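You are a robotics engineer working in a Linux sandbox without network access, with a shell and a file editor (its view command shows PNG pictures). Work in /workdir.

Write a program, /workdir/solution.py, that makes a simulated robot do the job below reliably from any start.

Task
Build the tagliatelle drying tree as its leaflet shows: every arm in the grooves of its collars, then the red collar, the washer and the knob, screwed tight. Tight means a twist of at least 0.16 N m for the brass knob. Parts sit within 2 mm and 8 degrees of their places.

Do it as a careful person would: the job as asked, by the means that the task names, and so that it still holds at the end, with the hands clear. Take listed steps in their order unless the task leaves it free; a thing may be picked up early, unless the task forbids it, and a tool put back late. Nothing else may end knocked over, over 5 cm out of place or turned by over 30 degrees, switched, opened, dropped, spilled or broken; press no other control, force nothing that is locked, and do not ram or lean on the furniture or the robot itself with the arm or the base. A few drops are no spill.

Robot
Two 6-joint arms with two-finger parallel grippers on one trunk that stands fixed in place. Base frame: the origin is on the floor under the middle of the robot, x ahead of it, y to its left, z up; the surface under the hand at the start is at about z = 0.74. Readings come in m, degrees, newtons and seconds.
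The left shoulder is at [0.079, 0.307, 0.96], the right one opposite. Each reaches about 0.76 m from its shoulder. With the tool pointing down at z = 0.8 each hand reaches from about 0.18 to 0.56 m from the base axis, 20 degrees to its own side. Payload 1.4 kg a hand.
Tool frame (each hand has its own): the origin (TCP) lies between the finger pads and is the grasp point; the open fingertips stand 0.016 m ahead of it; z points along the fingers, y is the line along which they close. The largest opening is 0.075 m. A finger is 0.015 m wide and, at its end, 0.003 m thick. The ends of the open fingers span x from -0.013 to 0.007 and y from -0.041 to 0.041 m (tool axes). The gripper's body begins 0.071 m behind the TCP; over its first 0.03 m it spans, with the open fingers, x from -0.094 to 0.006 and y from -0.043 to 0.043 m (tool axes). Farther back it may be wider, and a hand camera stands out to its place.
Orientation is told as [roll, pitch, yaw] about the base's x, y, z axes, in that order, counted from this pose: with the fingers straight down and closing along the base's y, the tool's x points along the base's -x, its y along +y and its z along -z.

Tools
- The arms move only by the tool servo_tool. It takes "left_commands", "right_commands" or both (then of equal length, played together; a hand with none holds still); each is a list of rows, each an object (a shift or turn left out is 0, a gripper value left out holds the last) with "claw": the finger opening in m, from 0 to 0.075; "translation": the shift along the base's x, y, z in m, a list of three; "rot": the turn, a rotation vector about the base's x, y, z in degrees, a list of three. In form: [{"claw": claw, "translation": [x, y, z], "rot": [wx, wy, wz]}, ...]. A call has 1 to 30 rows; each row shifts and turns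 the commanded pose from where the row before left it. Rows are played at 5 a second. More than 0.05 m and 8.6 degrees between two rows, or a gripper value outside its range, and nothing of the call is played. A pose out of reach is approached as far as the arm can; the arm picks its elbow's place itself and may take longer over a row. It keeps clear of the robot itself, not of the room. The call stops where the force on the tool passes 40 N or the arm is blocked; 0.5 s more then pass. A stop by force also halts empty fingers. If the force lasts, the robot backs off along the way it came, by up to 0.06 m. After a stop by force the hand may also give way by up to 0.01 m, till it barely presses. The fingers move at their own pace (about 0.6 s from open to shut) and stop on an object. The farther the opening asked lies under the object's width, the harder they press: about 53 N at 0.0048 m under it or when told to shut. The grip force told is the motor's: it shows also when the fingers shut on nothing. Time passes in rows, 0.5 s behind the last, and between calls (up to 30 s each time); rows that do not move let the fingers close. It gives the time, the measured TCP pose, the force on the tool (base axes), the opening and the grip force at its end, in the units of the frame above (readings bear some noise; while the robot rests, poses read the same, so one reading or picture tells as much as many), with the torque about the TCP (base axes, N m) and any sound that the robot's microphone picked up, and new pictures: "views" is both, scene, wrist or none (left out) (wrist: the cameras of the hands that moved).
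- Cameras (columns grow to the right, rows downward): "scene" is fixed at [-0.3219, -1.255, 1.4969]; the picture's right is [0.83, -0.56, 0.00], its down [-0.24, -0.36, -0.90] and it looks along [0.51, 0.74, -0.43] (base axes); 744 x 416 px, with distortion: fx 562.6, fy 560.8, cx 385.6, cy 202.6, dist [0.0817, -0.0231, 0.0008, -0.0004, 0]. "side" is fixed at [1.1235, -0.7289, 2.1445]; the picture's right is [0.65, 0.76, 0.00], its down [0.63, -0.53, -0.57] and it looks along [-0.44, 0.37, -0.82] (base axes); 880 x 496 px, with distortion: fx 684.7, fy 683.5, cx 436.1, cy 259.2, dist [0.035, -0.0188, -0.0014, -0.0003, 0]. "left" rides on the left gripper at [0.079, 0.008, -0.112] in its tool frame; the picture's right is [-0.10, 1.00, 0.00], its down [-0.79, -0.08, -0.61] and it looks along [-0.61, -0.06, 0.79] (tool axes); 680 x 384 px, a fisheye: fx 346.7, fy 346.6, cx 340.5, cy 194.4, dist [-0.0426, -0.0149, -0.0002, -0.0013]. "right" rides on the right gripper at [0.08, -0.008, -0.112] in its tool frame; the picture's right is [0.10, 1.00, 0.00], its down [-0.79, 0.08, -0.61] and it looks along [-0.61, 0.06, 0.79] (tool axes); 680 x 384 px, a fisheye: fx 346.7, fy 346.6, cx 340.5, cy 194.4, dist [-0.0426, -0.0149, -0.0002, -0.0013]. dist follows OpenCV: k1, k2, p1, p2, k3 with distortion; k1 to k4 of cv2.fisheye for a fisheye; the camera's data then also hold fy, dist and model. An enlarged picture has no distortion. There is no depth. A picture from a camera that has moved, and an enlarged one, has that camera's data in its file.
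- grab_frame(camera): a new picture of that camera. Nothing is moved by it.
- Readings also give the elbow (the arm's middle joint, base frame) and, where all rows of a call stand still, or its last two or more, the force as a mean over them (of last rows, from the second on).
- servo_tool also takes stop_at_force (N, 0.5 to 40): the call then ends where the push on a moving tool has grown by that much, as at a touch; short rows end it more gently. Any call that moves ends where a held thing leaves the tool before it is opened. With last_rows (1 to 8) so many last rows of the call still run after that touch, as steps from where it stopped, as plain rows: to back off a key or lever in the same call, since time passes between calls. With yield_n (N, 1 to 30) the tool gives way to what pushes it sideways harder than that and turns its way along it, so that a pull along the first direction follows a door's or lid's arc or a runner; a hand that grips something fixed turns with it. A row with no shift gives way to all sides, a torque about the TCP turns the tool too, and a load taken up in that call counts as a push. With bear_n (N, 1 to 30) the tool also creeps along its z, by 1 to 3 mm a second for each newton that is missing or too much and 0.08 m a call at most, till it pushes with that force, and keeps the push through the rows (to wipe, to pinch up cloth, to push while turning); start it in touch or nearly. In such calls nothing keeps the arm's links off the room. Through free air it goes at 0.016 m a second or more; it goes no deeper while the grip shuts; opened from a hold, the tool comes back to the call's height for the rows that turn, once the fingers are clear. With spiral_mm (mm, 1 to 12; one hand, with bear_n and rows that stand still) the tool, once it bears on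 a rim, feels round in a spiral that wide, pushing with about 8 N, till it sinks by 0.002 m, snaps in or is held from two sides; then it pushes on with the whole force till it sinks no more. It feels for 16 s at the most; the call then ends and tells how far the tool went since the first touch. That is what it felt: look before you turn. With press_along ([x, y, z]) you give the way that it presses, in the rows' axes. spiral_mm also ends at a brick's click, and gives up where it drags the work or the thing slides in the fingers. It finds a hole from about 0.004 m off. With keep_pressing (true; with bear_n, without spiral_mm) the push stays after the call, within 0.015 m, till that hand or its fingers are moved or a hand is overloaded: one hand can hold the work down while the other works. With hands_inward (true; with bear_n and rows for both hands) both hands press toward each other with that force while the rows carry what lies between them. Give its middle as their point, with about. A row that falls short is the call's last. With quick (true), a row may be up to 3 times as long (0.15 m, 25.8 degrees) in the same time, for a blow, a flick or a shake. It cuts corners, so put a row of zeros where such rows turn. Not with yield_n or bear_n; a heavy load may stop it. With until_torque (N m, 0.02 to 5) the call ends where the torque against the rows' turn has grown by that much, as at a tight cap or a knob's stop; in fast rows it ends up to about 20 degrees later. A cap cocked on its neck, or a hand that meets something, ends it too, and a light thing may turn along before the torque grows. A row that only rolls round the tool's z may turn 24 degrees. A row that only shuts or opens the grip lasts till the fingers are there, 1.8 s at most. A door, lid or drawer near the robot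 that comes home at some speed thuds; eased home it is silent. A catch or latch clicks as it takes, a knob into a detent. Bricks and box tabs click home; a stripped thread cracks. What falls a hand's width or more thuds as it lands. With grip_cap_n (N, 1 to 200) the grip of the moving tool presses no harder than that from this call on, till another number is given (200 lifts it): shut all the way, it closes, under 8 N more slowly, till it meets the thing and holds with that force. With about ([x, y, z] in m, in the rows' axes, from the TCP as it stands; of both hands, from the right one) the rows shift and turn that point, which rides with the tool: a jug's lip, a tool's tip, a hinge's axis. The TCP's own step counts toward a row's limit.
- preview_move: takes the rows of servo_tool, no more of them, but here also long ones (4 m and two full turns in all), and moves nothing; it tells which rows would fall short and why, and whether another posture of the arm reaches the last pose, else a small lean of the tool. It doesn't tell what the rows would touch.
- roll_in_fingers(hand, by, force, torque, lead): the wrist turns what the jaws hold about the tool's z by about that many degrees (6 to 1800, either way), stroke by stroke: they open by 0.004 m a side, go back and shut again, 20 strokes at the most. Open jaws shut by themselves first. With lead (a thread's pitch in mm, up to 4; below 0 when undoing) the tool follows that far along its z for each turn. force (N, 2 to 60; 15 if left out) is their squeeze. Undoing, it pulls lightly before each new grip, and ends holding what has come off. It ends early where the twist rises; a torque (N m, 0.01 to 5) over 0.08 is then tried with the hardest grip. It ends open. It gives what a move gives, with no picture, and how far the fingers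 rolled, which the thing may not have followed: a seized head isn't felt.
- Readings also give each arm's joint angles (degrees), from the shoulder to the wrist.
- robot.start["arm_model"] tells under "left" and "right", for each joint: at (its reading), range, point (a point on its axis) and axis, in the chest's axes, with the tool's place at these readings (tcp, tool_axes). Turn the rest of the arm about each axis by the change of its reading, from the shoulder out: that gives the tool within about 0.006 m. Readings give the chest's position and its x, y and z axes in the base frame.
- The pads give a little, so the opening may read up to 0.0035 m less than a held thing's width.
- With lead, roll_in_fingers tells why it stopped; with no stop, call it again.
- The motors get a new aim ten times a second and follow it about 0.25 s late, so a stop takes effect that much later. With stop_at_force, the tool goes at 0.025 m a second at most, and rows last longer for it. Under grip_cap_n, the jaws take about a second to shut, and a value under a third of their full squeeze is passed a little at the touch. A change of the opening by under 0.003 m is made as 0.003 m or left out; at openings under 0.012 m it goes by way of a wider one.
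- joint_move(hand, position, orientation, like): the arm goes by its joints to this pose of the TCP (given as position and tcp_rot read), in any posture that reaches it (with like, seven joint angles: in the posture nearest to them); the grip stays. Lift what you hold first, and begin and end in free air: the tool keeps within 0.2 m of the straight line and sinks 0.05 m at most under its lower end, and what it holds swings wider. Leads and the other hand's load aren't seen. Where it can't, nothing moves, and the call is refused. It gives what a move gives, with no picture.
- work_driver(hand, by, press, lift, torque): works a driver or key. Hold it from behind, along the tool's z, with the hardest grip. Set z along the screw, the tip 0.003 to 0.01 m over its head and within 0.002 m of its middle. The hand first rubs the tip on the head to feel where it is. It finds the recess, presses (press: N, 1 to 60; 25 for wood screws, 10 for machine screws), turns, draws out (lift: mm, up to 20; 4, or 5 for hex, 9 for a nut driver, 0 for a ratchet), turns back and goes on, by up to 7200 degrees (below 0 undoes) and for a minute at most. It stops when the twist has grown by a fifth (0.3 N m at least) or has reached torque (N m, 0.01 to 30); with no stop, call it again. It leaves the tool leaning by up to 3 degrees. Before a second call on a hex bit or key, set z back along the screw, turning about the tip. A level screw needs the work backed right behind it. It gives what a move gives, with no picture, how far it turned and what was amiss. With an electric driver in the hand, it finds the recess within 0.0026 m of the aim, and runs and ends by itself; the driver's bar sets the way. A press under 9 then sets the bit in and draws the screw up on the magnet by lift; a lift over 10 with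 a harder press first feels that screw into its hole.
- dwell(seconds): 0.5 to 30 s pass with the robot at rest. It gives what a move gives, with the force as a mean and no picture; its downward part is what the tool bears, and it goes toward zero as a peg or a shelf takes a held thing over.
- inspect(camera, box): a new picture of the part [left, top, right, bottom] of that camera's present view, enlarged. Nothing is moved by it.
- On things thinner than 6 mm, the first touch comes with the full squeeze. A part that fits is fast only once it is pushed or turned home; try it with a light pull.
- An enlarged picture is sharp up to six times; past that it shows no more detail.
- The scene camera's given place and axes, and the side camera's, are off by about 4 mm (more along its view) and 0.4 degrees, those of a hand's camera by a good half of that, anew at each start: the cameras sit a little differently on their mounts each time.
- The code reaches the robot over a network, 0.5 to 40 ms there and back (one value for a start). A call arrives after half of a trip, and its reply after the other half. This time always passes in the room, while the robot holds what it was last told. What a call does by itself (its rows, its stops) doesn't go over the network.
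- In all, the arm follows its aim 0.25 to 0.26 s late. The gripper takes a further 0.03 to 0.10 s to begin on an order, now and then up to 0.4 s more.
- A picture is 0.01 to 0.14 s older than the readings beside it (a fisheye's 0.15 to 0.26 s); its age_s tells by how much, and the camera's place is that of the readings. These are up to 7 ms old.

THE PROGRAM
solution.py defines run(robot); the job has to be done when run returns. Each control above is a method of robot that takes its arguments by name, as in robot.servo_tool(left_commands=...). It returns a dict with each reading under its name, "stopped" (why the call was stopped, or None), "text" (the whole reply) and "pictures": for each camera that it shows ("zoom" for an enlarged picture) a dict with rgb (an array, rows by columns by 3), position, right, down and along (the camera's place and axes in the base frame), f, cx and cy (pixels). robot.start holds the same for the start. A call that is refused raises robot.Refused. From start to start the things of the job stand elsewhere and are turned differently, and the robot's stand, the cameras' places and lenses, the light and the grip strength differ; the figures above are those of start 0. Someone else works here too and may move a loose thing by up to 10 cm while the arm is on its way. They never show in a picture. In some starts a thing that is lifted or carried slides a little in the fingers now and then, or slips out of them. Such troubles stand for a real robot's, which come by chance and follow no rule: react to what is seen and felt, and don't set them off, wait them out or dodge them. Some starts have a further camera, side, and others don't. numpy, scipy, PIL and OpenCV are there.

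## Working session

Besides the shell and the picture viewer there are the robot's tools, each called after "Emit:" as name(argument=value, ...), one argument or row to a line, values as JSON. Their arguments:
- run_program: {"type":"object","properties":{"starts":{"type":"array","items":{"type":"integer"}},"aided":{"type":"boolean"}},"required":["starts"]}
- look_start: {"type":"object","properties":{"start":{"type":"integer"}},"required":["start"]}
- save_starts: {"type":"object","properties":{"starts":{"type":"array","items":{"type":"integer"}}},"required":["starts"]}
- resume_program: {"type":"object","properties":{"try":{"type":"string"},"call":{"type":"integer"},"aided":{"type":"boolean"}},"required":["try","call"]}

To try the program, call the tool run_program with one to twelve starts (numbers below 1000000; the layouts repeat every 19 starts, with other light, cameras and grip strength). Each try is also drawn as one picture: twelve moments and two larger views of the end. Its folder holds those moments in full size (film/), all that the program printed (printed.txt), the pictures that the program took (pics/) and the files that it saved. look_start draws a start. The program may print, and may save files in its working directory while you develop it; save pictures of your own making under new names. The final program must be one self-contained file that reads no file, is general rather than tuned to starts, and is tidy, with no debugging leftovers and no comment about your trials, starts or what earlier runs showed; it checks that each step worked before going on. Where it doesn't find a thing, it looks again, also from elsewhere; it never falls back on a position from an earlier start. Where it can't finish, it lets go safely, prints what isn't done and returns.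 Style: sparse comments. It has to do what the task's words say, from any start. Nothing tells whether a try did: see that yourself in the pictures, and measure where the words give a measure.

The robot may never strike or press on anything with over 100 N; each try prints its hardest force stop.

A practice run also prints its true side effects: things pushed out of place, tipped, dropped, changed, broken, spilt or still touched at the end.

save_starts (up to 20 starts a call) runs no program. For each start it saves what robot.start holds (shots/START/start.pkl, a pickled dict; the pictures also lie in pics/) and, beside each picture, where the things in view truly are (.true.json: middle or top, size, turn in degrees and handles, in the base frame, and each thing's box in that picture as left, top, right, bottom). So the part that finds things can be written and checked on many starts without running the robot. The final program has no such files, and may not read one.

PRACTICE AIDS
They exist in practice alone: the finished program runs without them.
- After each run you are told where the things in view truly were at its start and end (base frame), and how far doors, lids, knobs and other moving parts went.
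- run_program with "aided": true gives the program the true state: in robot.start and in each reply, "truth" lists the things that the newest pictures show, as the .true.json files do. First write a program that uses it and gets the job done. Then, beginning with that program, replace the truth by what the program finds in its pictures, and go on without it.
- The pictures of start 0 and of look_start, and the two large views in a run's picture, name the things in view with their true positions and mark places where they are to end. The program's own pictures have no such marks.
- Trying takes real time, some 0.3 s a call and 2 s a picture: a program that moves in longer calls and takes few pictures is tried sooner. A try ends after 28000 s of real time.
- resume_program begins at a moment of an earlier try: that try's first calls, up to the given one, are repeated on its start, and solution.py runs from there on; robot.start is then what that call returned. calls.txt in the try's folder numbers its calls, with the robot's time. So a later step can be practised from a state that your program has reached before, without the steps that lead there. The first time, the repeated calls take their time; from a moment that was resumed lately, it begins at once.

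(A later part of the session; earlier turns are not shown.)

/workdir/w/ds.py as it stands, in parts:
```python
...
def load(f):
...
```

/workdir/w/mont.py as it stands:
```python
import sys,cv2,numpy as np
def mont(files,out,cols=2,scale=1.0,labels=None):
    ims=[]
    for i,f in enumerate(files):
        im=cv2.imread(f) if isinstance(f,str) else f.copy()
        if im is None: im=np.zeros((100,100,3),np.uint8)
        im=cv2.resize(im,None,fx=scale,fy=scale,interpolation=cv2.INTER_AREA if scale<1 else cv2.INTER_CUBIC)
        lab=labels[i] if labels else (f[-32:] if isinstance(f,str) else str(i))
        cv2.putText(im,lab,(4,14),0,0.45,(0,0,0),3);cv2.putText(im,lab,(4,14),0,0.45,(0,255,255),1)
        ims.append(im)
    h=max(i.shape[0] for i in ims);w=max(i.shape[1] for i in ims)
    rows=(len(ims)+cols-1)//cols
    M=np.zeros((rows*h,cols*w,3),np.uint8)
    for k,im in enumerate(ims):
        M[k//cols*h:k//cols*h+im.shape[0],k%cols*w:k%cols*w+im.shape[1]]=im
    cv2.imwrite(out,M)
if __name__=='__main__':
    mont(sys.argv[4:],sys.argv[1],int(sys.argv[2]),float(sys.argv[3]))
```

```bash
cd /workdir; tail -48 runs/035_start32/log.txt | cut -c1-230
```

```text
420 890s side 0.94 356 depth 1.55 rise -1.24 hole [-1.42 -0.95  9.74]
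422 893s load 0.83 [-0.04  0.02  0.05  0.06 -0.02  0.  ] tilt 0.8 open 0.0228
422 893s   rod 0.53 0.00 [-0.56  2.49 -1.92] [0. 0. 0.]
423 893s   rod 0.72 0.84 [ 0.75  0.73 -2.33] [-0.12 -0.28  0.  ]
423 893s side 0.91 356 depth -1.03 rise -1.61 hole [ 0.1   0.37 -7.69]
425 898s glide [ 3.23 -0.89  0.58 -0.4  -0.47 -0.03] [-13.1   3.4  -5.9]
426 898s load 0.80 [-0.03  0.01  0.56 -0.   -0.61  0.02] tilt 1.1 open 0.0228
426 898s bottom 1.5285678361740551 0.32 short 30.6
427 900s glide [ 1.84 -2.06  2.09 -0.2  -0.27 -0.05] [12.8 -3.7  4.6]
432 909s top 0.90 trunk 0.66 above 3.37 yaw -85.1 off 30.5 [-0.09  0.06  1.87  0.15  0.18  0.03] | TRUE drying above 2 off ideal 31 tilt 0
432 909s checkpoint add_part10
432 909s regrip left -85.07968992995555 62.0 -30.525410522730933 22.376612454156422
436 922s regripped [ 0.63 -1.44  0.23] 0.0228 [-0.23 -0.41  2.67 -0.34 -0.39 -0.11]
437 924s glide [ 9.44 -3.75 16.53 -2.67 -3.12 -0.23] [-11.6  -0.1  -1.5]
438 924s load 0.77 [-0.89 -0.27  1.7  -0.57 -2.79 -0.28] tilt 5.8 open 0.0228
438 924s bottom 2.2768316218020335 0.23 short 17.5
438 924s SETBACK the left hand cannot reach [0.52 0.02 1.02]
446 941s check tree 0.72 [ 0.3  -0.6   0.41] [('marble', [0.516, -0.048, 0.876], 0.74, -87.0, 0)]
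446 941s turn 0.74 0.75 -0.4
448 945s top 0.54 trunk 0.70 above -3.55 yaw 85.5 off 21.1 [-0.11  0.08 -5.05 -0.95  1.26  3.85] | TRUE drying above -9 off ideal 16 tilt 8
450 952s survey 
452 957s survey 
454 962s survey 
456 967s survey t0.42
458 973s survey t0.34 w0.63 k0.69
460 978s survey r0.64
462 984s survey t0.65 r0.79 w0.66 k0.61
464 990s survey t0.72 w0.60 k0.67 k0.43
466 995s survey t0.61 r0.70 w0.51
468 1001s survey t0.73 r0.79 w0.60 k0.79
470 1008s survey t0.73 w0.54 k0.83
472 1014s survey t0.54 r0.74
472 1014s SETBACK no arm was found
476 1024s check tree 0.74 [ 0.67 -0.89  0.41] [('marble', [0.516, -0.048, 0.876], 0.74, -87.0, 0)]
476 1024s turn 0.75 0.74 -0.5
478 1028s survey 
480 1034s survey 
482 1039s survey 
484 1045s survey t0.41
486 1051s survey w0.65 k0.69
488 1056s survey r0.65
490 1063s survey t0.64 r0.79 w0.66 k0.71
492 1069s survey t0.72 w0.60 k0.67
494 1074s survey t0.61 r0.70 w0.54
496 1081s survey t0.73 r0.78 w0.61 k0.79
498 1088s survey t0.72 w0.53 k0.82
500 1095s survey t0.63 r0.76 k0.36
500 1095s SETBACK no arm was found
```

```bash
cd /workdir; python3 - <<'E'
import pickle,numpy as np
L=pickle.load(open('runs/035_start32/log.pkl','rb'))
for n,name,k,r in L:
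    if 424<=n<=450 and name=='servo_tool':
        side='right' if 'right_commands' in k else 'left'
        print(n,side[0],len(k[side+'_commands']),r[side+'_position'],r[side+'_tcp_rot'],r[side+'_force'],r[side+'_opening'],r[side+'_joint angles'],
        [(t['centre'],t['yaw'],t['tilt']) for t in r.get('truth') or [] if 'drying arm' in t['name'] and t['centre'][2]>.97])
E
python3 w/mont.py /tmp/m.jpg 3 0.7 runs/035_start32/dbg/0426_load.jpg runs/035_start32/dbg/0432_top.jpg runs/035_start32/dbg/0438_load.jpg runs/035_start32/dbg/0446_checktree.jpg runs/035_start32/dbg/0448_top.jpg runs/035_start32/dbg/0476_checktree.jpg
```

```text
424 r 12 [0.3618, -0.3619, 1.009] [-0.9, -31.2, -1.1] [4.7, -0.2, 3.4] 0.075 [-13.0, -10.7, 0.0, 110.3, 49.6, 84.8, -10.2] [([0.516, -0.048, 1.008], -58.0, 1)]
425 l 9 [0.5122, 0.0032, 1.0142] [-0.6, -47.7, -83.1] [-13.1, 3.4, -5.9] 0.0228 [24.7, 47.0, 0.0, 37.6, 66.0, 50.6, -47.9] [([0.515, -0.048, 0.985], -86.0, 1)]
427 l 4 [0.5102, 0.0003, 1.0101] [-0.6, -46.7, -83.2] [12.8, -3.7, 4.6] 0.0228 [25.4, 47.2, 0.0, 37.8, 66.1, 51.5, -47.8] [([0.516, -0.049, 0.984], -86.0, 0)]
428 l 2 [0.5103, 0.0009, 1.0165] [0.4, -47.1, -83.9] [-8.9, 4.2, -3.8] 0.0228 [25.3, 46.6, 0.0, 37.5, 66.2, 51.6, -47.8] [([0.517, -0.048, 0.992], -86.0, 1)]
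429 l 1 [0.5108, 0.0007, 1.017] [0.5, -47.2, -84.0] [-1.6, 1.5, -0.5] 0.0437 [25.3, 46.7, 0.0, 37.2, 66.2, 51.6, -47.8] [([0.516, -0.048, 0.984], -86.0, 1)]
430 l 6 [0.5143, 0.0362, 1.0453] [3.3, -47.8, -85.9] [7.2, -3.4, 2.5] 0.0437 [21.3, 44.8, 0.0, 33.9, 72.4, 50.0, -52.4] [([0.516, -0.048, 0.984], -86.0, 0)]
431 l 21 [0.4759, -0.0306, 1.0486] [-7.9, -50.2, -30.6] [8.4, -5.3, 2.6] 0.0747 [37.2, 23.1, 0.0, 73.4, 32.9, 87.1, 4.2] [([0.516, -0.048, 0.984], -86.0, 0)]
433 l 21 [0.5066, 0.041, 1.0302] [0.6, -66.5, -85.0] [9.4, -1.7, 2.2] 0.0437 [16.1, 29.6, 0.0, 73.3, 36.7, 31.6, -45.3] [([0.516, -0.048, 0.984], -86.0, 0)]
435 l 7 [0.5038, 0.011, 1.0121] [-0.1, -66.5, -85.2] [0.1, 1.7, 2.5] 0.0437 [19.7, 31.1, 0.0, 75.7, 29.6, 33.4, -41.3] [([0.516, -0.048, 0.984], -86.0, 0)]
436 l 1 [0.504, 0.0109, 1.0119] [-0.1, -66.5, -85.1] [-1.5, 1.3, 2.8] 0.0228 [19.7, 31.1, 0.0, 75.7, 29.5, 33.4, -41.2] [([0.517, -0.048, 0.984], -86.0, 0)]
437 l 6 [0.5285, 0.0112, 1.0298] [11.4, -68.0, -108.2] [-11.6, -0.1, -1.5] 0.0228 [17.4, 52.3, 0.0, 34.0, 67.0, 24.2, -65.6] [([0.515, -0.048, 0.985], -99.0, 4)]
439 l 1 [0.5239, 0.0136, 1.0169] [3.1, -67.4, -100.5] [-11.2, -0.3, -4.3] 0.0228 [17.4, 53.2, 0.0, 34.2, 69.2, 24.7, -65.9] [([0.515, -0.047, 0.992], -99.0, 3)]
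440 l 2 [0.5251, 0.0131, 1.0237] [6.0, -67.5, -103.1] [-9.8, 0.0, -3.6] 0.0228 [17.4, 53.1, 0.0, 33.1, 69.4, 24.7, -65.8] [([0.517, -0.047, 0.999], -99.0, 4)]
441 l 1 [0.5253, 0.0133, 1.0128] [2.5, -67.4, -99.9] [8.6, -0.6, 1.7] 0.0437 [17.4, 53.8, 0.0, 33.9, 69.0, 24.7, -65.8] [([0.516, -0.047, 0.984], -101.0, 8)]
442 r 1 [0.3607, -0.3622, 1.0082] [-0.9, -31.2, -1.3] [3.8, -0.1, 1.8] 0.075 [-13.1, -11.0, 0.0, 110.7, 49.5, 84.8, -10.1] [([0.516, -0.047, 0.984], -101.0, 8)]
443 l 30 [0.3712, 0.3474, 1.0046] [-3.5, -30.6, 3.7] [-1.7, 1.8, 2.5] 0.0747 [-11.7, -8.6, 0.0, 109.4, 49.2, 82.4, -6.9] [([0.516, -0.047, 0.984], -101.0, 8)]
444 l 2 [0.3721, 0.3474, 1.0043] [-3.6, -30.8, 4.0] [-0.7, 2.0, 3.0] 0.0747 [-11.7, -8.5, 0.0, 109.5, 48.9, 82.5, -6.7] [([0.516, -0.047, 0.984], -101.0, 8)]
445 r 14 [0.3236, -0.1483, 1.017] [0.5, -28.5, 28.6] [-3.1, -1.6, -3.2] 0.075 [29.8, -9.2, 0.0, 106.5, 54.3, 90.1, 1.1] [([0.516, -0.047, 0.984], -101.0, 8)]
447 r 13 [0.4745, -0.065, 1.0464] [1.2, -49.6, 27.6] [-0.5, -1.8, 2.3] 0.075 [29.5, 11.0, 0.0, 89.1, 30.3, 90.2, 1.2] [([0.516, -0.047, 0.984], -101.0, 8)]
449 r 16 [0.3603, -0.3578, 1.0065] [-0.3, -30.7, -0.9] [6.2, 0.8, 2.2] 0.075 [-12.5, -10.8, 0.0, 110.8, 49.8, 84.4, -10.0] [([0.516, -0.047, 0.984], -101.0, 8)]
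```

View /tmp/m.jpg

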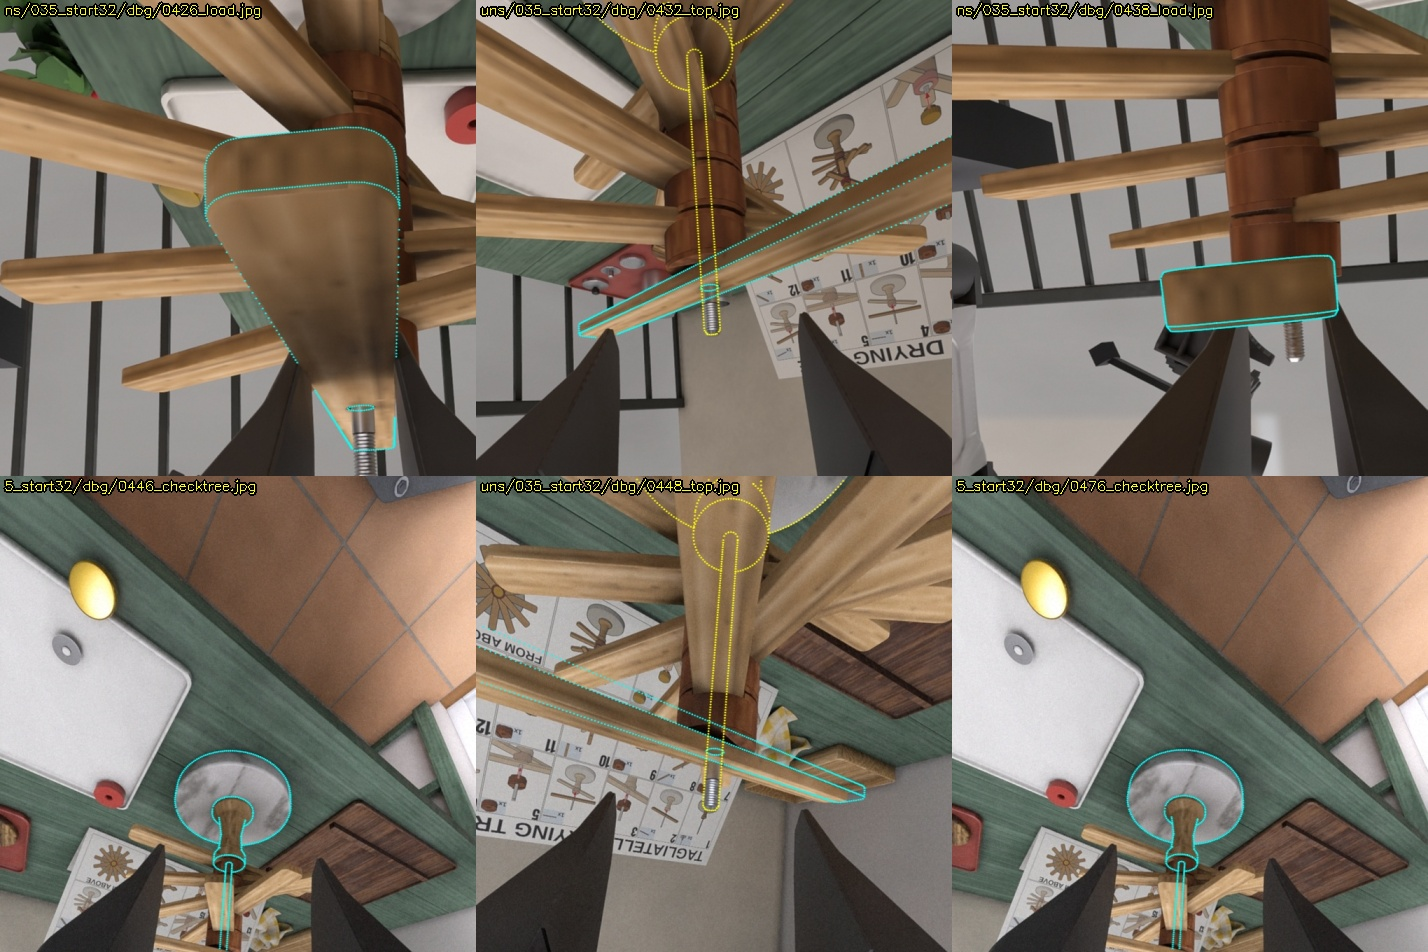

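```bash
cd /workdir; sed -n 44,62p runs/035_start29/log.txt | cut -c1-200; sed -n 326,372p runs/035_start29/log.txt | cut -c1-200; python3 - <<'E'
import pickle,numpy as np
L=pickle.load(open('runs/035_start29/log.pkl','rb'))
last=None
for n,name,k,r in L:
    if name=='servo_tool':
        side='right' if 'right_commands' in k else 'left'
        c=[(t['centre'],t['yaw'],t['tilt']) for t in r.get('truth') or [] if 'grooved' in t['name'] and abs(t['centre'][0]-.457)<.02 and abs(t['centre'][1]+.226)<.03]
        if c!=last: print(n,side[0],len(k[side+'_commands']),r[side+'_position'],r[side+'_opening'],c)
        last=c
E
```

```text
86 177s top 0.92 trunk 0.87 above 0.42 yaw 84.8 off 0.3 [-0.1   0.1  -1.08  0.14  0.46  0.04] | TRUE drying above 0 off ideal 1 tilt 0
86 177s checkpoint add_part1
89 187s survey t0.48 c0.71 c0.66 c0.60 c0.60 r0.75 k0.88 k0.40
89 187s grasp [ 0.5   0.   42.    0.    0.   54.    6.97]
91 196s close 0.74 [-1.19 -0.54 -0.2  -0.46  0.05 -0.32]
94 201s gripped 0.0406 [-0.27  0.91 -0.79  0.29 -0.1   0.17]
96 203s load 0.76 [-0.55 -0.07 -0.56  0.08  0.09 -0.23] tilt 0.7 open 0.0406
96 203s checkpoint picked1
97 212s   [stop stopped in row 6 (right hand): the held thing left the tool; the commanded pose is now the measured one ]
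97 212s SETBACK the right hand fell short: stopped in row 6 (right hand): the held thing left the tool; the commanded pose is now the measured one
105 226s check tree 0.87 [-0.52  0.52 -0.78] [('marble', [0.48, -0.012, 0.877], 0.74, -96.0, 0)]
105 226s turn 0.92 0.92 -0.5
107 230s top 0.31 trunk 0.89 above -0.76 yaw -19.8 off 75.7 [ 0.5  -1.05 -2.26  1.54 -2.37 75.64] | TRUE drying above -5 off ideal 1 tilt 0
109 235s survey t0.64 c0.68 c0.68 c0.68 c0.67 r0.75 w0.77 k0.81
109 235s grasp [  0.52 -60.    42.     0.     0.    64.    19.95]
111 244s close 0.73 [-0.61  0.05  0.15  0.24 -0.12 -0.55]
115 250s gripped 0.0412 [ 0.18 -0.49  0.72 -0.09  0.01 -0.06]
117 252s load 0.77 [ 0.91 -0.02  0.42 -0.06 -0.14 -0.25] tilt 0.8 open 0.0412
117 252s checkpoint picked1
422 836s checkpoint add_part9
424 844s survey t0.75 r0.79 r0.40 w0.60 w0.38 k0.83
426 850s survey t0.81 r0.46 w0.81 k0.83
428 857s survey t0.52
430 864s survey t0.70 c0.38 c0.32 r0.79 w0.59 k0.82
431 864s survey t0.71 c0.38 c0.31 a0.32 a0.31 r0.79 w0.59 k0.82
433 884s survey c0.36 c0.34 r0.77 k0.36
435 893s survey a0.87 w0.45 k0.41
437 898s survey a0.86 a0.31 k0.43
439 903s survey a0.78 k0.43
441 910s survey a0.70 r0.81 r0.40 w0.46 k0.41
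443 918s survey c0.41 a0.74 w0.66 k0.80
445 925s survey 
448 936s survey t0.54 r0.75 w0.30 k0.88
450 942s survey t0.75 r0.80 w0.61 w0.36 k0.83
452 948s survey t0.80 r0.39 w0.83 k0.83
454 954s survey t0.58
456 961s survey t0.69 c0.31 a0.51 r0.79 w0.64 w0.59 k0.81
457 961s survey t0.69 c0.40 c0.32 a0.51 a0.29 r0.79 w0.61 w0.60 k0.82
459 983s survey c0.34 c0.35 r0.77 w0.64
461 990s survey a0.87 w0.44 k0.45
463 996s survey a0.86
465 1002s survey a0.73 k0.44
467 1008s survey a0.69 r0.80 w0.46 k0.41
469 1017s survey c0.41 a0.74 w0.67 k0.80
471 1025s survey 
474 1035s survey t0.54 r0.75 k0.88
476 1042s survey t0.75 r0.77 w0.60 w0.38 k0.83
478 1048s survey t0.80 r0.42 w0.82 k0.83
480 1055s survey t0.50 r0.38
482 1063s survey t0.68 c0.35 a0.43 r0.79 w0.60 w0.52 k0.82
483 1063s survey t0.69 c0.37 a0.47 r0.78 w0.57 k0.81
485 1085s survey c0.36 c0.34 r0.77 w0.60 k0.36
487 1093s survey a0.87 w0.39
489 1099s survey a0.86
491 1105s survey a0.73 k0.44
493 1112s survey a0.71 r0.80 w0.45 k0.40
495 1121s survey c0.41 a0.74 w0.66 k0.81
497 1129s survey 
500 1141s survey t0.54 r0.75 w0.30 k0.88
502 1148s survey t0.75 r0.79 w0.62 w0.35 k0.83
504 1154s survey t0.80 w0.83 k0.83
506 1162s survey t0.51 w0.39
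508 1169s survey t0.69 c0.38 c0.31 a0.49 r0.78 w0.62 k0.81
509 1169s survey t0.69 c0.38 c0.30 a0.51 r0.80 w0.61 k0.82
511 1191s survey c0.37 c0.35 r0.76 w0.64 k0.37
513 1199s survey a0.87 w0.40 k0.44
1 l 9 [0.3006, 0.3993, 0.9873] 0.0751 [([0.459, -0.228, 0.756], -112.0, 0)]
94 r 1 [0.4593, -0.2286, 0.7588] 0.0406 [([0.459, -0.227, 0.756], -112.0, 0)]
95 r 6 [0.4567, -0.2306, 0.7789] 0.0406 [([0.456, -0.228, 0.775], -113.0, 1)]
97 r 30 [0.4648, -0.2227, 0.8635] 0.0 [([0.455, -0.225, 0.766], -112.0, 90)]
```

```bash
cd /workdir; ls runs/035_start29/dbg | grep -E "^0(089|091|109|42[46]|430|433|443)"; python3 w/mont.py /tmp/m.jpg 2 1 runs/035_start29/dbg/0089_survey.jpg runs/035_start29/dbg/0109_survey.jpg runs/035_start29/dbg/0424_survey.jpg runs/035_start29/dbg/0426_survey.jpg
```

```text
0089_survey.jpg
0091_close.jpg
0109_survey.jpg
0424_survey.jpg
0426_survey.jpg
0430_survey.jpg
0433_survey.jpg
0443_survey.jpg
```

View /tmp/m.jpg

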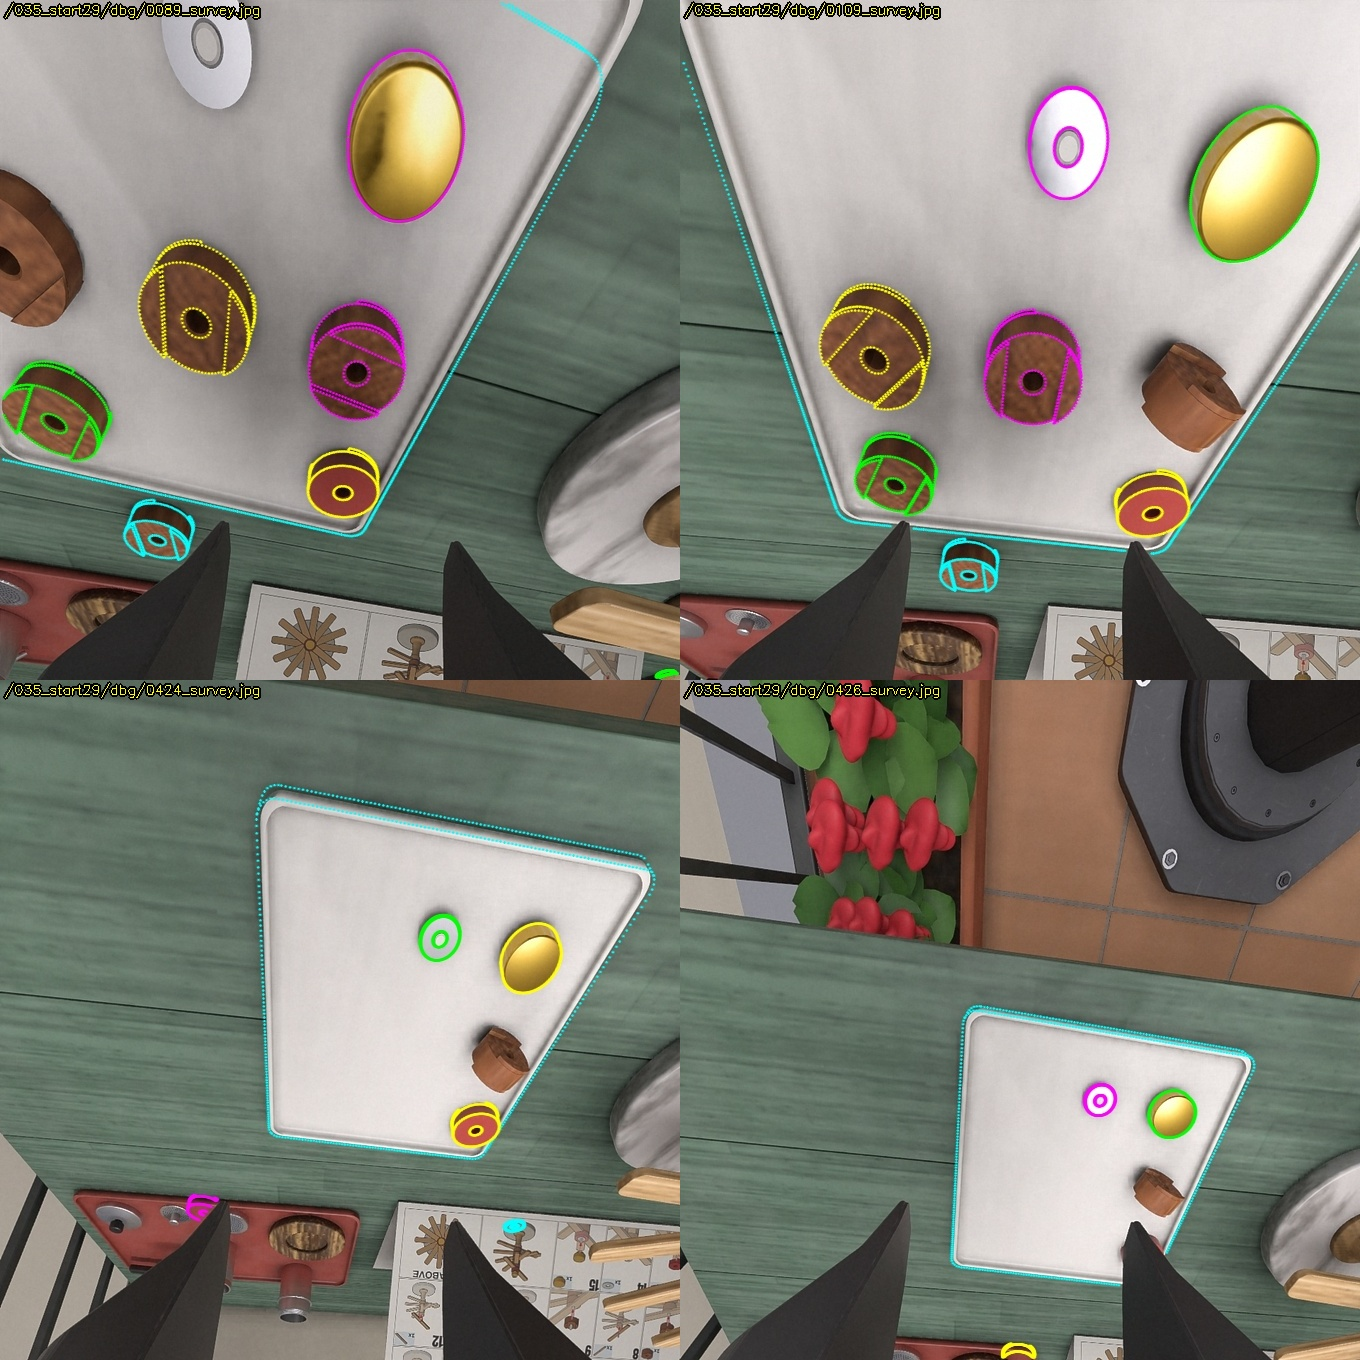

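```bash
cd /workdir; sed -n 428,452p runs/035_start26/log.txt | cut -c1-200; sed -n 432,460p runs/035_start81/log.txt | cut -c1-220; sed -n 370,384p runs/035_start74/log.txt | cut -c1-200; python3 - <<'E'
import pickle,numpy as np
for run,ns in (('26',[571]),('50',[413]),('81',[68,233])):
    L=pickle.load(open(f'runs/035_start{run}/log.pkl','rb'))
    prev=None
    for n,name,k,r in L:
        if name=='servo_tool':
            if n in ns:
                side='right' if 'right_commands' in k else 'left'
                print(run,n,len(k[side+'_commands']),prev[side+'_position'],r[side+'_position'],[(t['name'],t['centre'],t['yaw'],t['tilt']) for t in r['truth'] if t not in prev['truth']])
            prev=r
E
```

```text
558 1180s knob started [-0.3  -0.07 -5.55] [('brass', [0.505, -0.078, 1.018], 1.007, 140.0, 0)]
561 1184s checkpoint started
565 1197s top 0.80 trunk 0.68 above 7.89 yaw -0.3 off -62.8 [-0.52 -0.19  0.14 -0.42 -0.1  -0.27] | TRUE brass above 7 off ideal 55 tilt 0
567 1202s stroke [0.14] -inf [ 0.58 -0.77  4.38 -0.56  0.01  1.01] ((1.006, 29.0), ([0.505, -0.078], -95.0), -124.0)
571 1211s   [stop stopped in row 1 (right hand): the held thing left the tool; the commanded pose is now the measured one ]
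571 1211s SETBACK the right hand fell short: stopped in row 1 (right hand): the held thing left the tool; the commanded pose is now the measured one
577 1226s check tree 0.85 [0.7  1.05 0.54] [('marble', [0.505, -0.078, 0.876], 0.74, -95.0, 0)]
577 1226s turn 0.69 0.71 -0.3
580 1235s top 0.73 trunk 0.74 above 7.63 yaw 0.1 off -62.3 [-0.5  -0.52  0.13 -0.04 -0.2   0.4 ] | TRUE brass above 6 off ideal -58 tilt 0
582 1241s stroke [0.12] -inf [-1.1   0.35 -2.34 -0.81  1.47  0.67] ((1.006, -83.0), ([0.505, -0.078], -95.0), -124.0)
587 1253s stroke [0.12] -inf [-0.66 -0.07  3.17 -0.96  0.65  0.57] ((1.006, 166.0), ([0.505, -0.078], -95.0), -124.0)
592 1265s stroke [0.14] -inf [-0.49 -0.31  3.33 -0.67 -0.1   0.43] ((1.005, 53.0), ([0.505, -0.078], -95.0), -124.0)
597 1278s stroke [0.11] -inf [-1.45  0.37  0.78 -1.15  0.85  0.77] ((1.005, -58.0), ([0.505, -0.078], -95.0), -124.0)
602 1290s stroke [0.12] -inf [-0.34 -0.33  1.46 -1.25  0.5   0.59] ((1.004, -166.0), ([0.505, -0.078], -95.0), -124.0)
606 1297s top 0.79 trunk 0.75 above 5.59 yaw 1.5 off -61.0 [-0.43  0.2  -0.1   0.16  0.06  1.38] | TRUE brass above 4 off ideal -71 tilt 0
608 1303s stroke [0.14] -inf [-0.3  -0.05  0.64 -0.86  0.94  0.44] ((1.004, 78.0), ([0.505, -0.078], -95.0), -124.0)
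613 1315s stroke [0.14] -inf [-1.14  0.31  0.01 -1.44  1.23  0.55] ((1.004, -34.0), ([0.505, -0.078], -95.0), -124.0)
618 1327s stroke [0.15] -inf [-0.55 -0.17 -0.1  -1.39  1.29  0.76] ((1.003, -145.0), ([0.505, -0.078], -95.0), -123.0)
623 1339s stroke [0.15] -inf [-0.43 -0.12  0.59 -1.15  1.17  0.71] ((1.003, 105.0), ([0.505, -0.078], -95.0), -123.0)
628 1352s stroke [0.11] -inf [-0.37 -0.13  0.15 -1.    1.2   0.38] ((1.002, -10.0), ([0.505, -0.078], -95.0), -121.0)
632 1358s top 0.70 trunk 0.72 above 3.88 yaw 2.7 off -59.8 [-0.19  0.12  0.24  0.15  0.3   1.2 ] | TRUE brass above 2 off ideal 84 tilt 0
634 1365s stroke [0.15] -inf [-0.46 -0.15  0.46 -1.4   0.97  0.73] ((1.002, -123.0), ([0.505, -0.078], -95.0), -121.0)
639 1377s stroke [0.1] -inf [ 0.36 -0.46  1.63 -1.67  0.99  0.9 ] ((1.002, 134.0), ([0.505, -0.078], -95.0), -122.0)
644 1390s stroke [0.2] -inf [-0.56 -0.12 -0.   -1.04  1.22  0.45] ((1.001, 18.0), ([0.505, -0.078], -95.0), -121.0)
649 1402s stroke [0.13] -inf [-0.38  0.21  1.6  -1.11  1.24  0.6 ] ((1.001, -96.0), ([0.505, -0.078], -95.0), -121.0)
604 1299s side 0.87 154 depth -0.25 rise 0.03 hole [-0.17 -0.6   0.29]
607 1309s glide [ 1.51  2.33  0.51 -0.1   0.69 -0.14] [-3.  -4.5 -5.6]
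608 1309s load 0.88 [ 0.62  0.02  0.08  0.32 -1.01  0.09] tilt 0.4 open 0.0328
608 1309s   rod 0.72 0.00 [2.34 1.93 2.36] [0. 0. 0.]
608 1309s knob started [-0.24  0.22 -4.92] [('brass', [0.498, -0.021, 1.019], 1.007, 145.0, 0)]
611 1312s   [stop stopped in row 3 (right hand): the force on the tool passed its limit at 40 N (the readings are from after the stop); the commanded pose is now the measured one ]
611 1312s SETBACK the right hand fell short: stopped in row 3 (right hand): the force on the tool passed its limit at 40 N (the readings are from after the stop); the commanded pose is now the measured one
619 1329s check tree 0.70 [-0.84 -0.37 -1.19] [('marble', [0.498, -0.021, 0.876], 0.74, -66.0, 0)]
619 1329s turn 0.72 0.72 -0.2
622 1339s top 0.71 trunk 0.77 above 8.42 yaw 0.5 off -1.2 [-0.53 -0.36  0.04  0.43 -0.19  0.46] | TRUE brass above 7 off ideal 33 tilt 0
624 1344s stroke [0.15] -inf [-2.84 -1.42  0.   -0.07  0.81  0.9 ] ((1.007, 36.0), ([0.498, -0.021], -66.0), -94.0)
628 1353s SETBACK the knob was not gripped on the rod
632 1358s   [stop stopped in row 2 (right hand): the force on the tool passed its limit at 40 N (the readings are from after the stop); the commanded pose is now the measured one ]
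632 1358s SETBACK the right hand fell short: stopped in row 2 (right hand): the force on the tool passed its limit at 40 N (the readings are from after the stop); the commanded pose is now the measured one
637 1370s check tree 0.80 [-1.62 -1.12 -0.43] [('marble', [0.498, -0.021, 0.876], 0.74, -66.0, 0)]
637 1370s turn 0.75 0.75 -0.4
640 1379s top 0.70 trunk 0.77 above 7.90 yaw 0.8 off -0.8 [-0.38  0.57 -0.13  0.2   0.35  0.38] | TRUE brass above 7 off ideal -79 tilt 0
642 1385s stroke [0.15] -inf [  0.16  -2.11 -11.8    0.43   1.66   0.31] ((1.006, -69.0), ([0.498, -0.021], -66.0), -94.0)
647 1397s stroke [0.14] -inf [-0.73 -1.63  3.26  0.4  -0.35  0.32] ((1.006, 177.0), ([0.498, -0.021], -66.0), -94.0)
652 1409s stroke [0.08] -inf [-0.5  -1.75  2.19 -0.06 -0.15  0.26] ((1.006, 65.0), ([0.498, -0.021], -66.0), -94.0)
657 1420s stroke [0.08] -inf [ 0.71 -2.24 -1.04 -0.3  -0.1   0.38] ((1.005, -46.0), ([0.498, -0.021], -66.0), -94.0)
662 1432s stroke [0.12] -inf [-0.26 -1.83  1.17 -0.17 -0.39  0.75] ((1.005, -157.0), ([0.498, -0.021], -66.0), -94.0)
666 1438s top 0.78 trunk 0.75 above 6.19 yaw 2.1 off 0.4 [-0.44 -0.98  0.23 -0.68  0.19  1.22] | TRUE brass above 5 off ideal 89 tilt 0
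668 1444s stroke [0.1] -inf [ 0.49 -1.82  2.53  0.01 -0.39  0.45] ((1.004, 91.0), ([0.498, -0.021], -66.0), -94.0)
673 1456s stroke [0.1] -inf [ 0.56 -2.    1.52 -0.17 -0.48  0.17] ((1.004, -21.0), ([0.498, -0.021], -66.0), -94.0)
678 1468s stroke [0.12] -inf [ 1.54 -2.31 -0.02 -0.31 -0.16  0.09] ((1.004, -129.0), ([0.498, -0.021], -66.0), -94.0)
683 1480s stroke [0.12] -inf [ 0.21 -1.69  3.41  0.12 -0.63 -0.1 ] ((1.003, 118.0), ([0.498, -0.021], -66.0), -94.0)
688 1492s stroke [0.1] -inf [ 1.08 -2.14  1.48 -0.12 -0.54 -0.02] ((1.003, 5.0), ([0.498, -0.021], -66.0), -94.0)
692 1498s top 0.72 trunk 0.74 above 4.19 yaw 3.7 off 2.0 [-0.42 -0.66 -0.05 -0.05  0.14  1.63] | TRUE brass above 3 off ideal 71 tilt 0
509 1057s glide [ 0.24  0.33 -1.42 -0.08  0.11  1.01] [-7.4 -8.9 -8.8]
510 1057s load 0.88 [ 0.42  0.09 -0.09  0.05 -0.79  0.27] tilt 0.7 open 0.0329
510 1057s   rod 0.68 0.00 [ 0.84  0.04 -1.57] [0. 0. 0.]
510 1057s knob started [-0.18  0.36 -5.24] [('brass', [0.48, 0.004, 1.018], 1.007, -75.0, 0)]
513 1061s checkpoint started
517 1073s top 0.66 trunk 0.76 above 8.09 yaw 3.2 off -12.1 [-0.3  -0.99  0.03 -2.18 -0.21  3.21] | TRUE brass above 7 off ideal 29 tilt 0
519 1079s stroke [0.12] -inf [-0.4  -0.26  0.48 -0.2   0.8   1.4 ] ((1.006, 175.0), ([0.48, 0.004], 76.0), -134.0)
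523 1089s SETBACK the knob was not gripped on the rod
528 1097s check tree 0.85 [ 0.13 -0.02  0.89] [('marble', [0.48, 0.004, 0.876], 0.74, 76.0, 0)]
528 1097s turn 0.76 0.75 0.1
531 1108s top 0.66 trunk 0.78 above 7.79 yaw -0.2 off -15.6 [-0.4  -0.34  0.08  0.41 -0.35 -3.43] | TRUE brass above 6 off ideal -81 tilt 0
533 1113s stroke [0.13] -inf [-0.84  0.18 -2.29  0.09  0.62  1.08] ((1.006, 64.0), ([0.48, 0.004], 76.0), -134.0)
538 1125s stroke [0.14] -inf [ 1.23 -0.34  4.39 -0.86 -0.36  1.61] ((1.006, -47.0), ([0.48, 0.004], 76.0), -134.0)
543 1137s stroke [0.14] -inf [ 0.97 -0.6   7.21 -0.95 -1.11  1.04] ((1.005, -158.0), ([0.48, 0.004], 76.0), -134.0)
548 1150s stroke [0.13] -inf [ 1.26 -0.41  5.82 -0.86 -0.56  1.14] ((1.005, 91.0), ([0.48, 0.004], 76.0), -134.0)
26 571 1 [0.5081, -0.0824, 1.0387] [0.5056, -0.0762, 1.0451] [('grooved collar', [0.506, -0.079, 0.921], -19.0, 0), ('brass knob', [0.505, -0.078, 1.018], 27.0, 0)]
50 413 26 [0.4868, 0.3196, 0.7825] [0.5371, 0.2209, 0.8485] [('drying arm', [0.57, 0.261, 0.761], 4.0, 0)]
81 68 6 [0.4791, 0.1861, 0.7576] [0.4813, 0.1859, 0.7832] [('drying arm', [0.538, 0.181, 0.761], 1.0, 0)]
81 233 25 [0.4762, 0.2791, 0.7832] [0.4872, 0.2588, 0.839] [('drying arm', [0.533, 0.278, 0.761], 0.0, 0)]
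```

```bash
cd /workdir; python3 - <<'E'
import pickle,numpy as np
def show(run,a,b):
    L=pickle.load(open(f'runs/035_start{run}/log.pkl','rb'))
    for n,name,k,r in L:
        if a<=n<=b and name=='servo_tool':
            side='right' if 'right_commands' in k else 'left'
            rows=k[side+'_commands'];tr=np.sum([x.get('translation',[0,0,0]) for x in rows],0)*1e3
            print(n,side[0],len(rows),tr.round(1),r[side+'_position'],r[side+'_tcp_rot'],r[side+'_force'],r[side+'_opening'],np.array(r[side+'_joint angles'])[[0,1,3,4,5,6]],bool(r['stopped']))
show(81,605,634);print();show(74,512,524)
E
```

```text
605 r 8 [  3.7   1.8 -16.7] [0.4935, -0.0161, 1.0532] [-7.1, -48.9, 84.6] [-8.5, -4.0, -5.6] 0.0325 [ 25.3  32.   55.5  55.6  54.5 -43.9] False
606 l 12 [  -7.5  208.1 -119.8] [0.367, 0.3397, 0.9932] [-3.5, -24.6, 0.6] [4.7, 0.3, 2.7] 0.0749 [-10.1  -4.3 106.5  54.   82.5  -8.7] False
607 r 21 [-6.9  8.2 -0.6] [0.4914, -0.0046, 1.046] [8.0, -42.8, -24.7] [-3.0, -4.5, -5.6] 0.0328 [ 41.4  44.3  33.   73.9 124.   54. ] False
609 r 2 [1.1 0.7 6. ] [0.4975, 0.0003, 1.067] [12.4, -44.3, -27.4] [-11.6, -12.1, -7.9] 0.0328 [ 41.3  45.8  26.3  75.2 123.9  53.5] False
610 r 1 [0. 0. 0.] [0.5036, 0.0046, 1.0663] [13.8, -44.8, -28.4] [2.3, 1.0, 0.1] 0.0538 [ 41.3  47.6  23.7  74.9 124.   53.4] False
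611 r 6 [-23.5  21.3  27.2] [0.4989, 0.0069, 1.0568] [11.7, -45.2, -28.0] [5.3, 6.9, 5.5] 0.0538 [ 42.3  47.5  25.9  75.  125.9  55. ] True
612 l 1 [0. 0. 0.] [0.3669, 0.3395, 0.993] [-3.6, -24.6, 0.6] [0.8, -0.2, 0.4] 0.0749 [-10.1  -4.3 106.5  54.   82.5  -8.7] False
613 r 1 [0. 0. 0.] [0.504, 0.0099, 1.0697] [15.6, -46.3, -30.6] [1.4, 2.3, 1.8] 0.0538 [ 42.2  46.6  25.8  72.9 125.9  54.5] False
614 r 2 [ 5.1  3.  12.9] [0.5051, 0.009, 1.0799] [17.6, -46.5, -32.0] [-1.7, 0.5, 0.2] 0.0538 [ 41.9  46.2  24.5  73.  125.5  54.3] False
615 r 1 [0. 0. 0.] [0.5052, 0.0093, 1.0804] [17.9, -46.5, -32.1] [-9.7, -7.9, -7.5] 0.0686 [ 41.9  46.1  24.6  72.7 125.4  54.2] False
616 r 5 [-24.5   8.4  17.4] [0.4824, 0.0183, 1.0844] [19.0, -45.8, -32.3] [7.3, 7.5, 5.8] 0.0686 [ 44.3  40.1  34.1  70.  125.7  56.7] False
617 r 21 [ 2.7  0.1 -3.4] [0.4858, 0.0196, 1.0816] [19.2, -45.4, -32.0] [6.7, 7.2, 5.0] 0.0686 [ 43.9  40.5  34.2  69.2 124.9  56.1] False
618 r 26 [-174.4 -151.8  -56.6] [0.3114, -0.1321, 1.0356] [3.5, -31.7, 32.3] [3.1, 2.7, 3.8] 0.0686 [ 31.7 -11.9 105.5  54.7  86.2  -0.5] False
620 r 23 [185.7  95.1  29.1] [0.4962, -0.0434, 1.0771] [-5.9, -55.4, 94.6] [1.1, -1.4, 3.4] 0.0598 [ 18.6  40.2  37.5  74.3  39.7 -59.5] False
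621 r 9 [-4.6 20.1 -6.8] [0.4955, -0.0177, 1.0466] [-3.8, -56.2, 93.4] [12.2, 2.4, 5.4] 0.0598 [ 21.3  38.6  48.2  63.3  39.8 -55.8] False
623 r 1 [0. 0. 0.] [0.4942, -0.018, 1.0467] [-4.0, -56.2, 93.6] [-1.3, -1.3, -0.6] 0.0335 [ 21.4  38.1  49.   63.   39.8 -55.8] False
624 r 16 [-4.7 14.6 -6.2] [0.4853, -0.0063, 1.0427] [10.0, -51.9, -28.9] [-5.0, -10.5, -2.5] 0.0333 [ 44.6  34.1  55.3  58.1 133.9  55.2] False
625 r 2 [-2.9 -3.4  2.2] [0.4859, -0.0065, 1.0437] [10.1, -52.0, -28.9] [3.1, 3.8, -0.7] 0.0333 [ 44.5  34.1  55.3  57.9 133.8  55. ] False
626 r 1 [0. 0. 0.] [0.486, -0.0066, 1.0438] [10.1, -52.0, -28.8] [3.9, 3.4, 1.1] 0.0603 [ 44.5  34.1  55.2  57.9 133.8  54.9] False
627 r 19 [ 12.6 -11.3   0.6] [0.4971, -0.0184, 1.0626] [-9.0, -56.7, 97.8] [-10.4, -1.6, -4.0] 0.0603 [ 21.3  37.2  47.6  62.8  40.  -56.2] False
628 r 1 [0. 0. 0.] [0.4964, -0.017, 1.0633] [-8.4, -57.1, 97.8] [1.4, 0.8, 2.2] 0.0 [ 21.3  37.9  46.4  63.8  39.3 -56.6] False
629 l 1 [0. 0. 0.] [0.3668, 0.3396, 0.993] [-3.6, -24.6, 0.6] [0.3, -0.4, 0.3] 0.0749 [-10.1  -4.3 106.6  54.   82.6  -8.7] False
630 r 1 [0. 0. 0.] [0.4964, -0.017, 1.0633] [-8.4, -57.1, 97.8] [0.9, 0.0, 3.1] 0.0 [ 21.3  37.9  46.4  63.8  39.3 -56.6] False
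631 r 6 [  1.1 -25.8  37.1] [0.5352, -0.0305, 1.1229] [-32.9, -57.2, 118.7] [-8.3, 3.2, -7.5] 0.0 [ 18.1  45.9  22.2  70.2  37.5 -61. ] False
632 r 25 [-187.   -86.8  -58.4] [0.5388, -0.0284, 1.0657] [-17.7, -57.9, 105.7] [-3.8, -0.3, -6.9] 0.0 [ 18.2  48.6  28.3  69.2  37.6 -60.5] True
633 l 1 [0. 0. 0.] [0.3668, 0.3395, 0.9929] [-3.6, -24.6, 0.6] [0.2, 0.5, -0.4] 0.0749 [-10.1  -4.3 106.6  54.   82.6  -8.7] False
634 r 1 [0. 0. 0.] [0.539, -0.0284, 1.0682] [-19.0, -57.9, 106.7] [-11.2, -2.1, -10.9] 0.0 [ 18.2  47.9  29.2  68.4  37.6 -60.6] False

512 r 1 [0. 0. 0.] [0.478, -0.0007, 1.0227] [1.1, -38.8, -5.0] [6.4, 5.7, 3.6] 0.054 [ 41.   38.3  47.7  64.  115.9  38.5] False
513 r 5 [-22.4  -2.   33.8] [0.4586, 0.0004, 1.0489] [2.2, -39.6, -5.7] [-0.2, -0.9, -4.0] 0.054 [ 42.7  35.2  46.9  67.5 116.7  40.2] False
514 r 30 [  7.8 -52.7   6.7] [0.463, -0.054, 1.0748] [9.4, -42.3, 68.2] [-5.8, -0.9, -2.8] 0.0599 [ 22.3  37.   37.9  79.8  53.8 -41.2] False
515 r 7 [ 18.7  30.1 -16. ] [0.4835, -0.0239, 1.0688] [2.7, -53.4, 89.0] [-1.1, 0.7, 2.4] 0.0599 [ 21.5  50.4  18.9  86.8  40.6 -57.8] False
516 r 9 [ -0.3  22.6 -15.9] [0.4824, -0.0029, 1.027] [6.6, -52.4, 86.1] [8.4, 1.6, 2.6] 0.0599 [ 23.8  45.2  39.   72.1  41.4 -54.7] False
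518 r 1 [0. 0. 0.] [0.4807, -0.0024, 1.0289] [6.8, -52.6, 85.8] [3.8, 0.3, 0.9] 0.0324 [ 23.9  44.7  39.7  71.8  41.3 -54.3] False
519 r 17 [  0.5   2.  -10.7] [0.482, -0.0009, 1.0244] [-0.7, -49.3, -19.1] [-3.2, -8.0, 0.2] 0.0324 [ 45.2  42.   44.1  68.  133.6  54.2] False
520 r 2 [ 0.  -0.4  4.3] [0.4825, -0.0015, 1.0243] [-0.7, -49.4, -19.0] [8.0, 9.2, 5.9] 0.0324 [ 45.1  41.7  44.7  67.4 133.6  53.9] False
521 r 1 [0. 0. 0.] [0.4829, -0.0019, 1.0239] [-0.9, -49.4, -18.9] [0.1, 0.5, 0.4] 0.0605 [ 45.1  41.8  44.6  67.6 133.6  53.9] False
522 r 19 [ 0.2 -3.9 -1.2] [0.4838, -0.0036, 1.0423] [3.5, -53.3, 88.3] [-6.4, -1.6, -1.6] 0.0605 [ 23.7  44.2  37.7  72.2  41.5 -54.5] False
523 r 1 [0. 0. 0.] [0.4825, -0.0024, 1.0422] [3.8, -53.8, 88.6] [-8.4, -1.9, -3.0] 0.0003 [ 23.7  44.2  37.8  72.3  40.8 -54.9] False
524 l 1 [0. 0. 0.] [0.3551, 0.3549, 0.9982] [1.2, -26.5, 1.3] [3.3, 0.5, 1.1] 0.0751 [-11.   -8.6 109.6  52.6  86.8  -8.7] False
```

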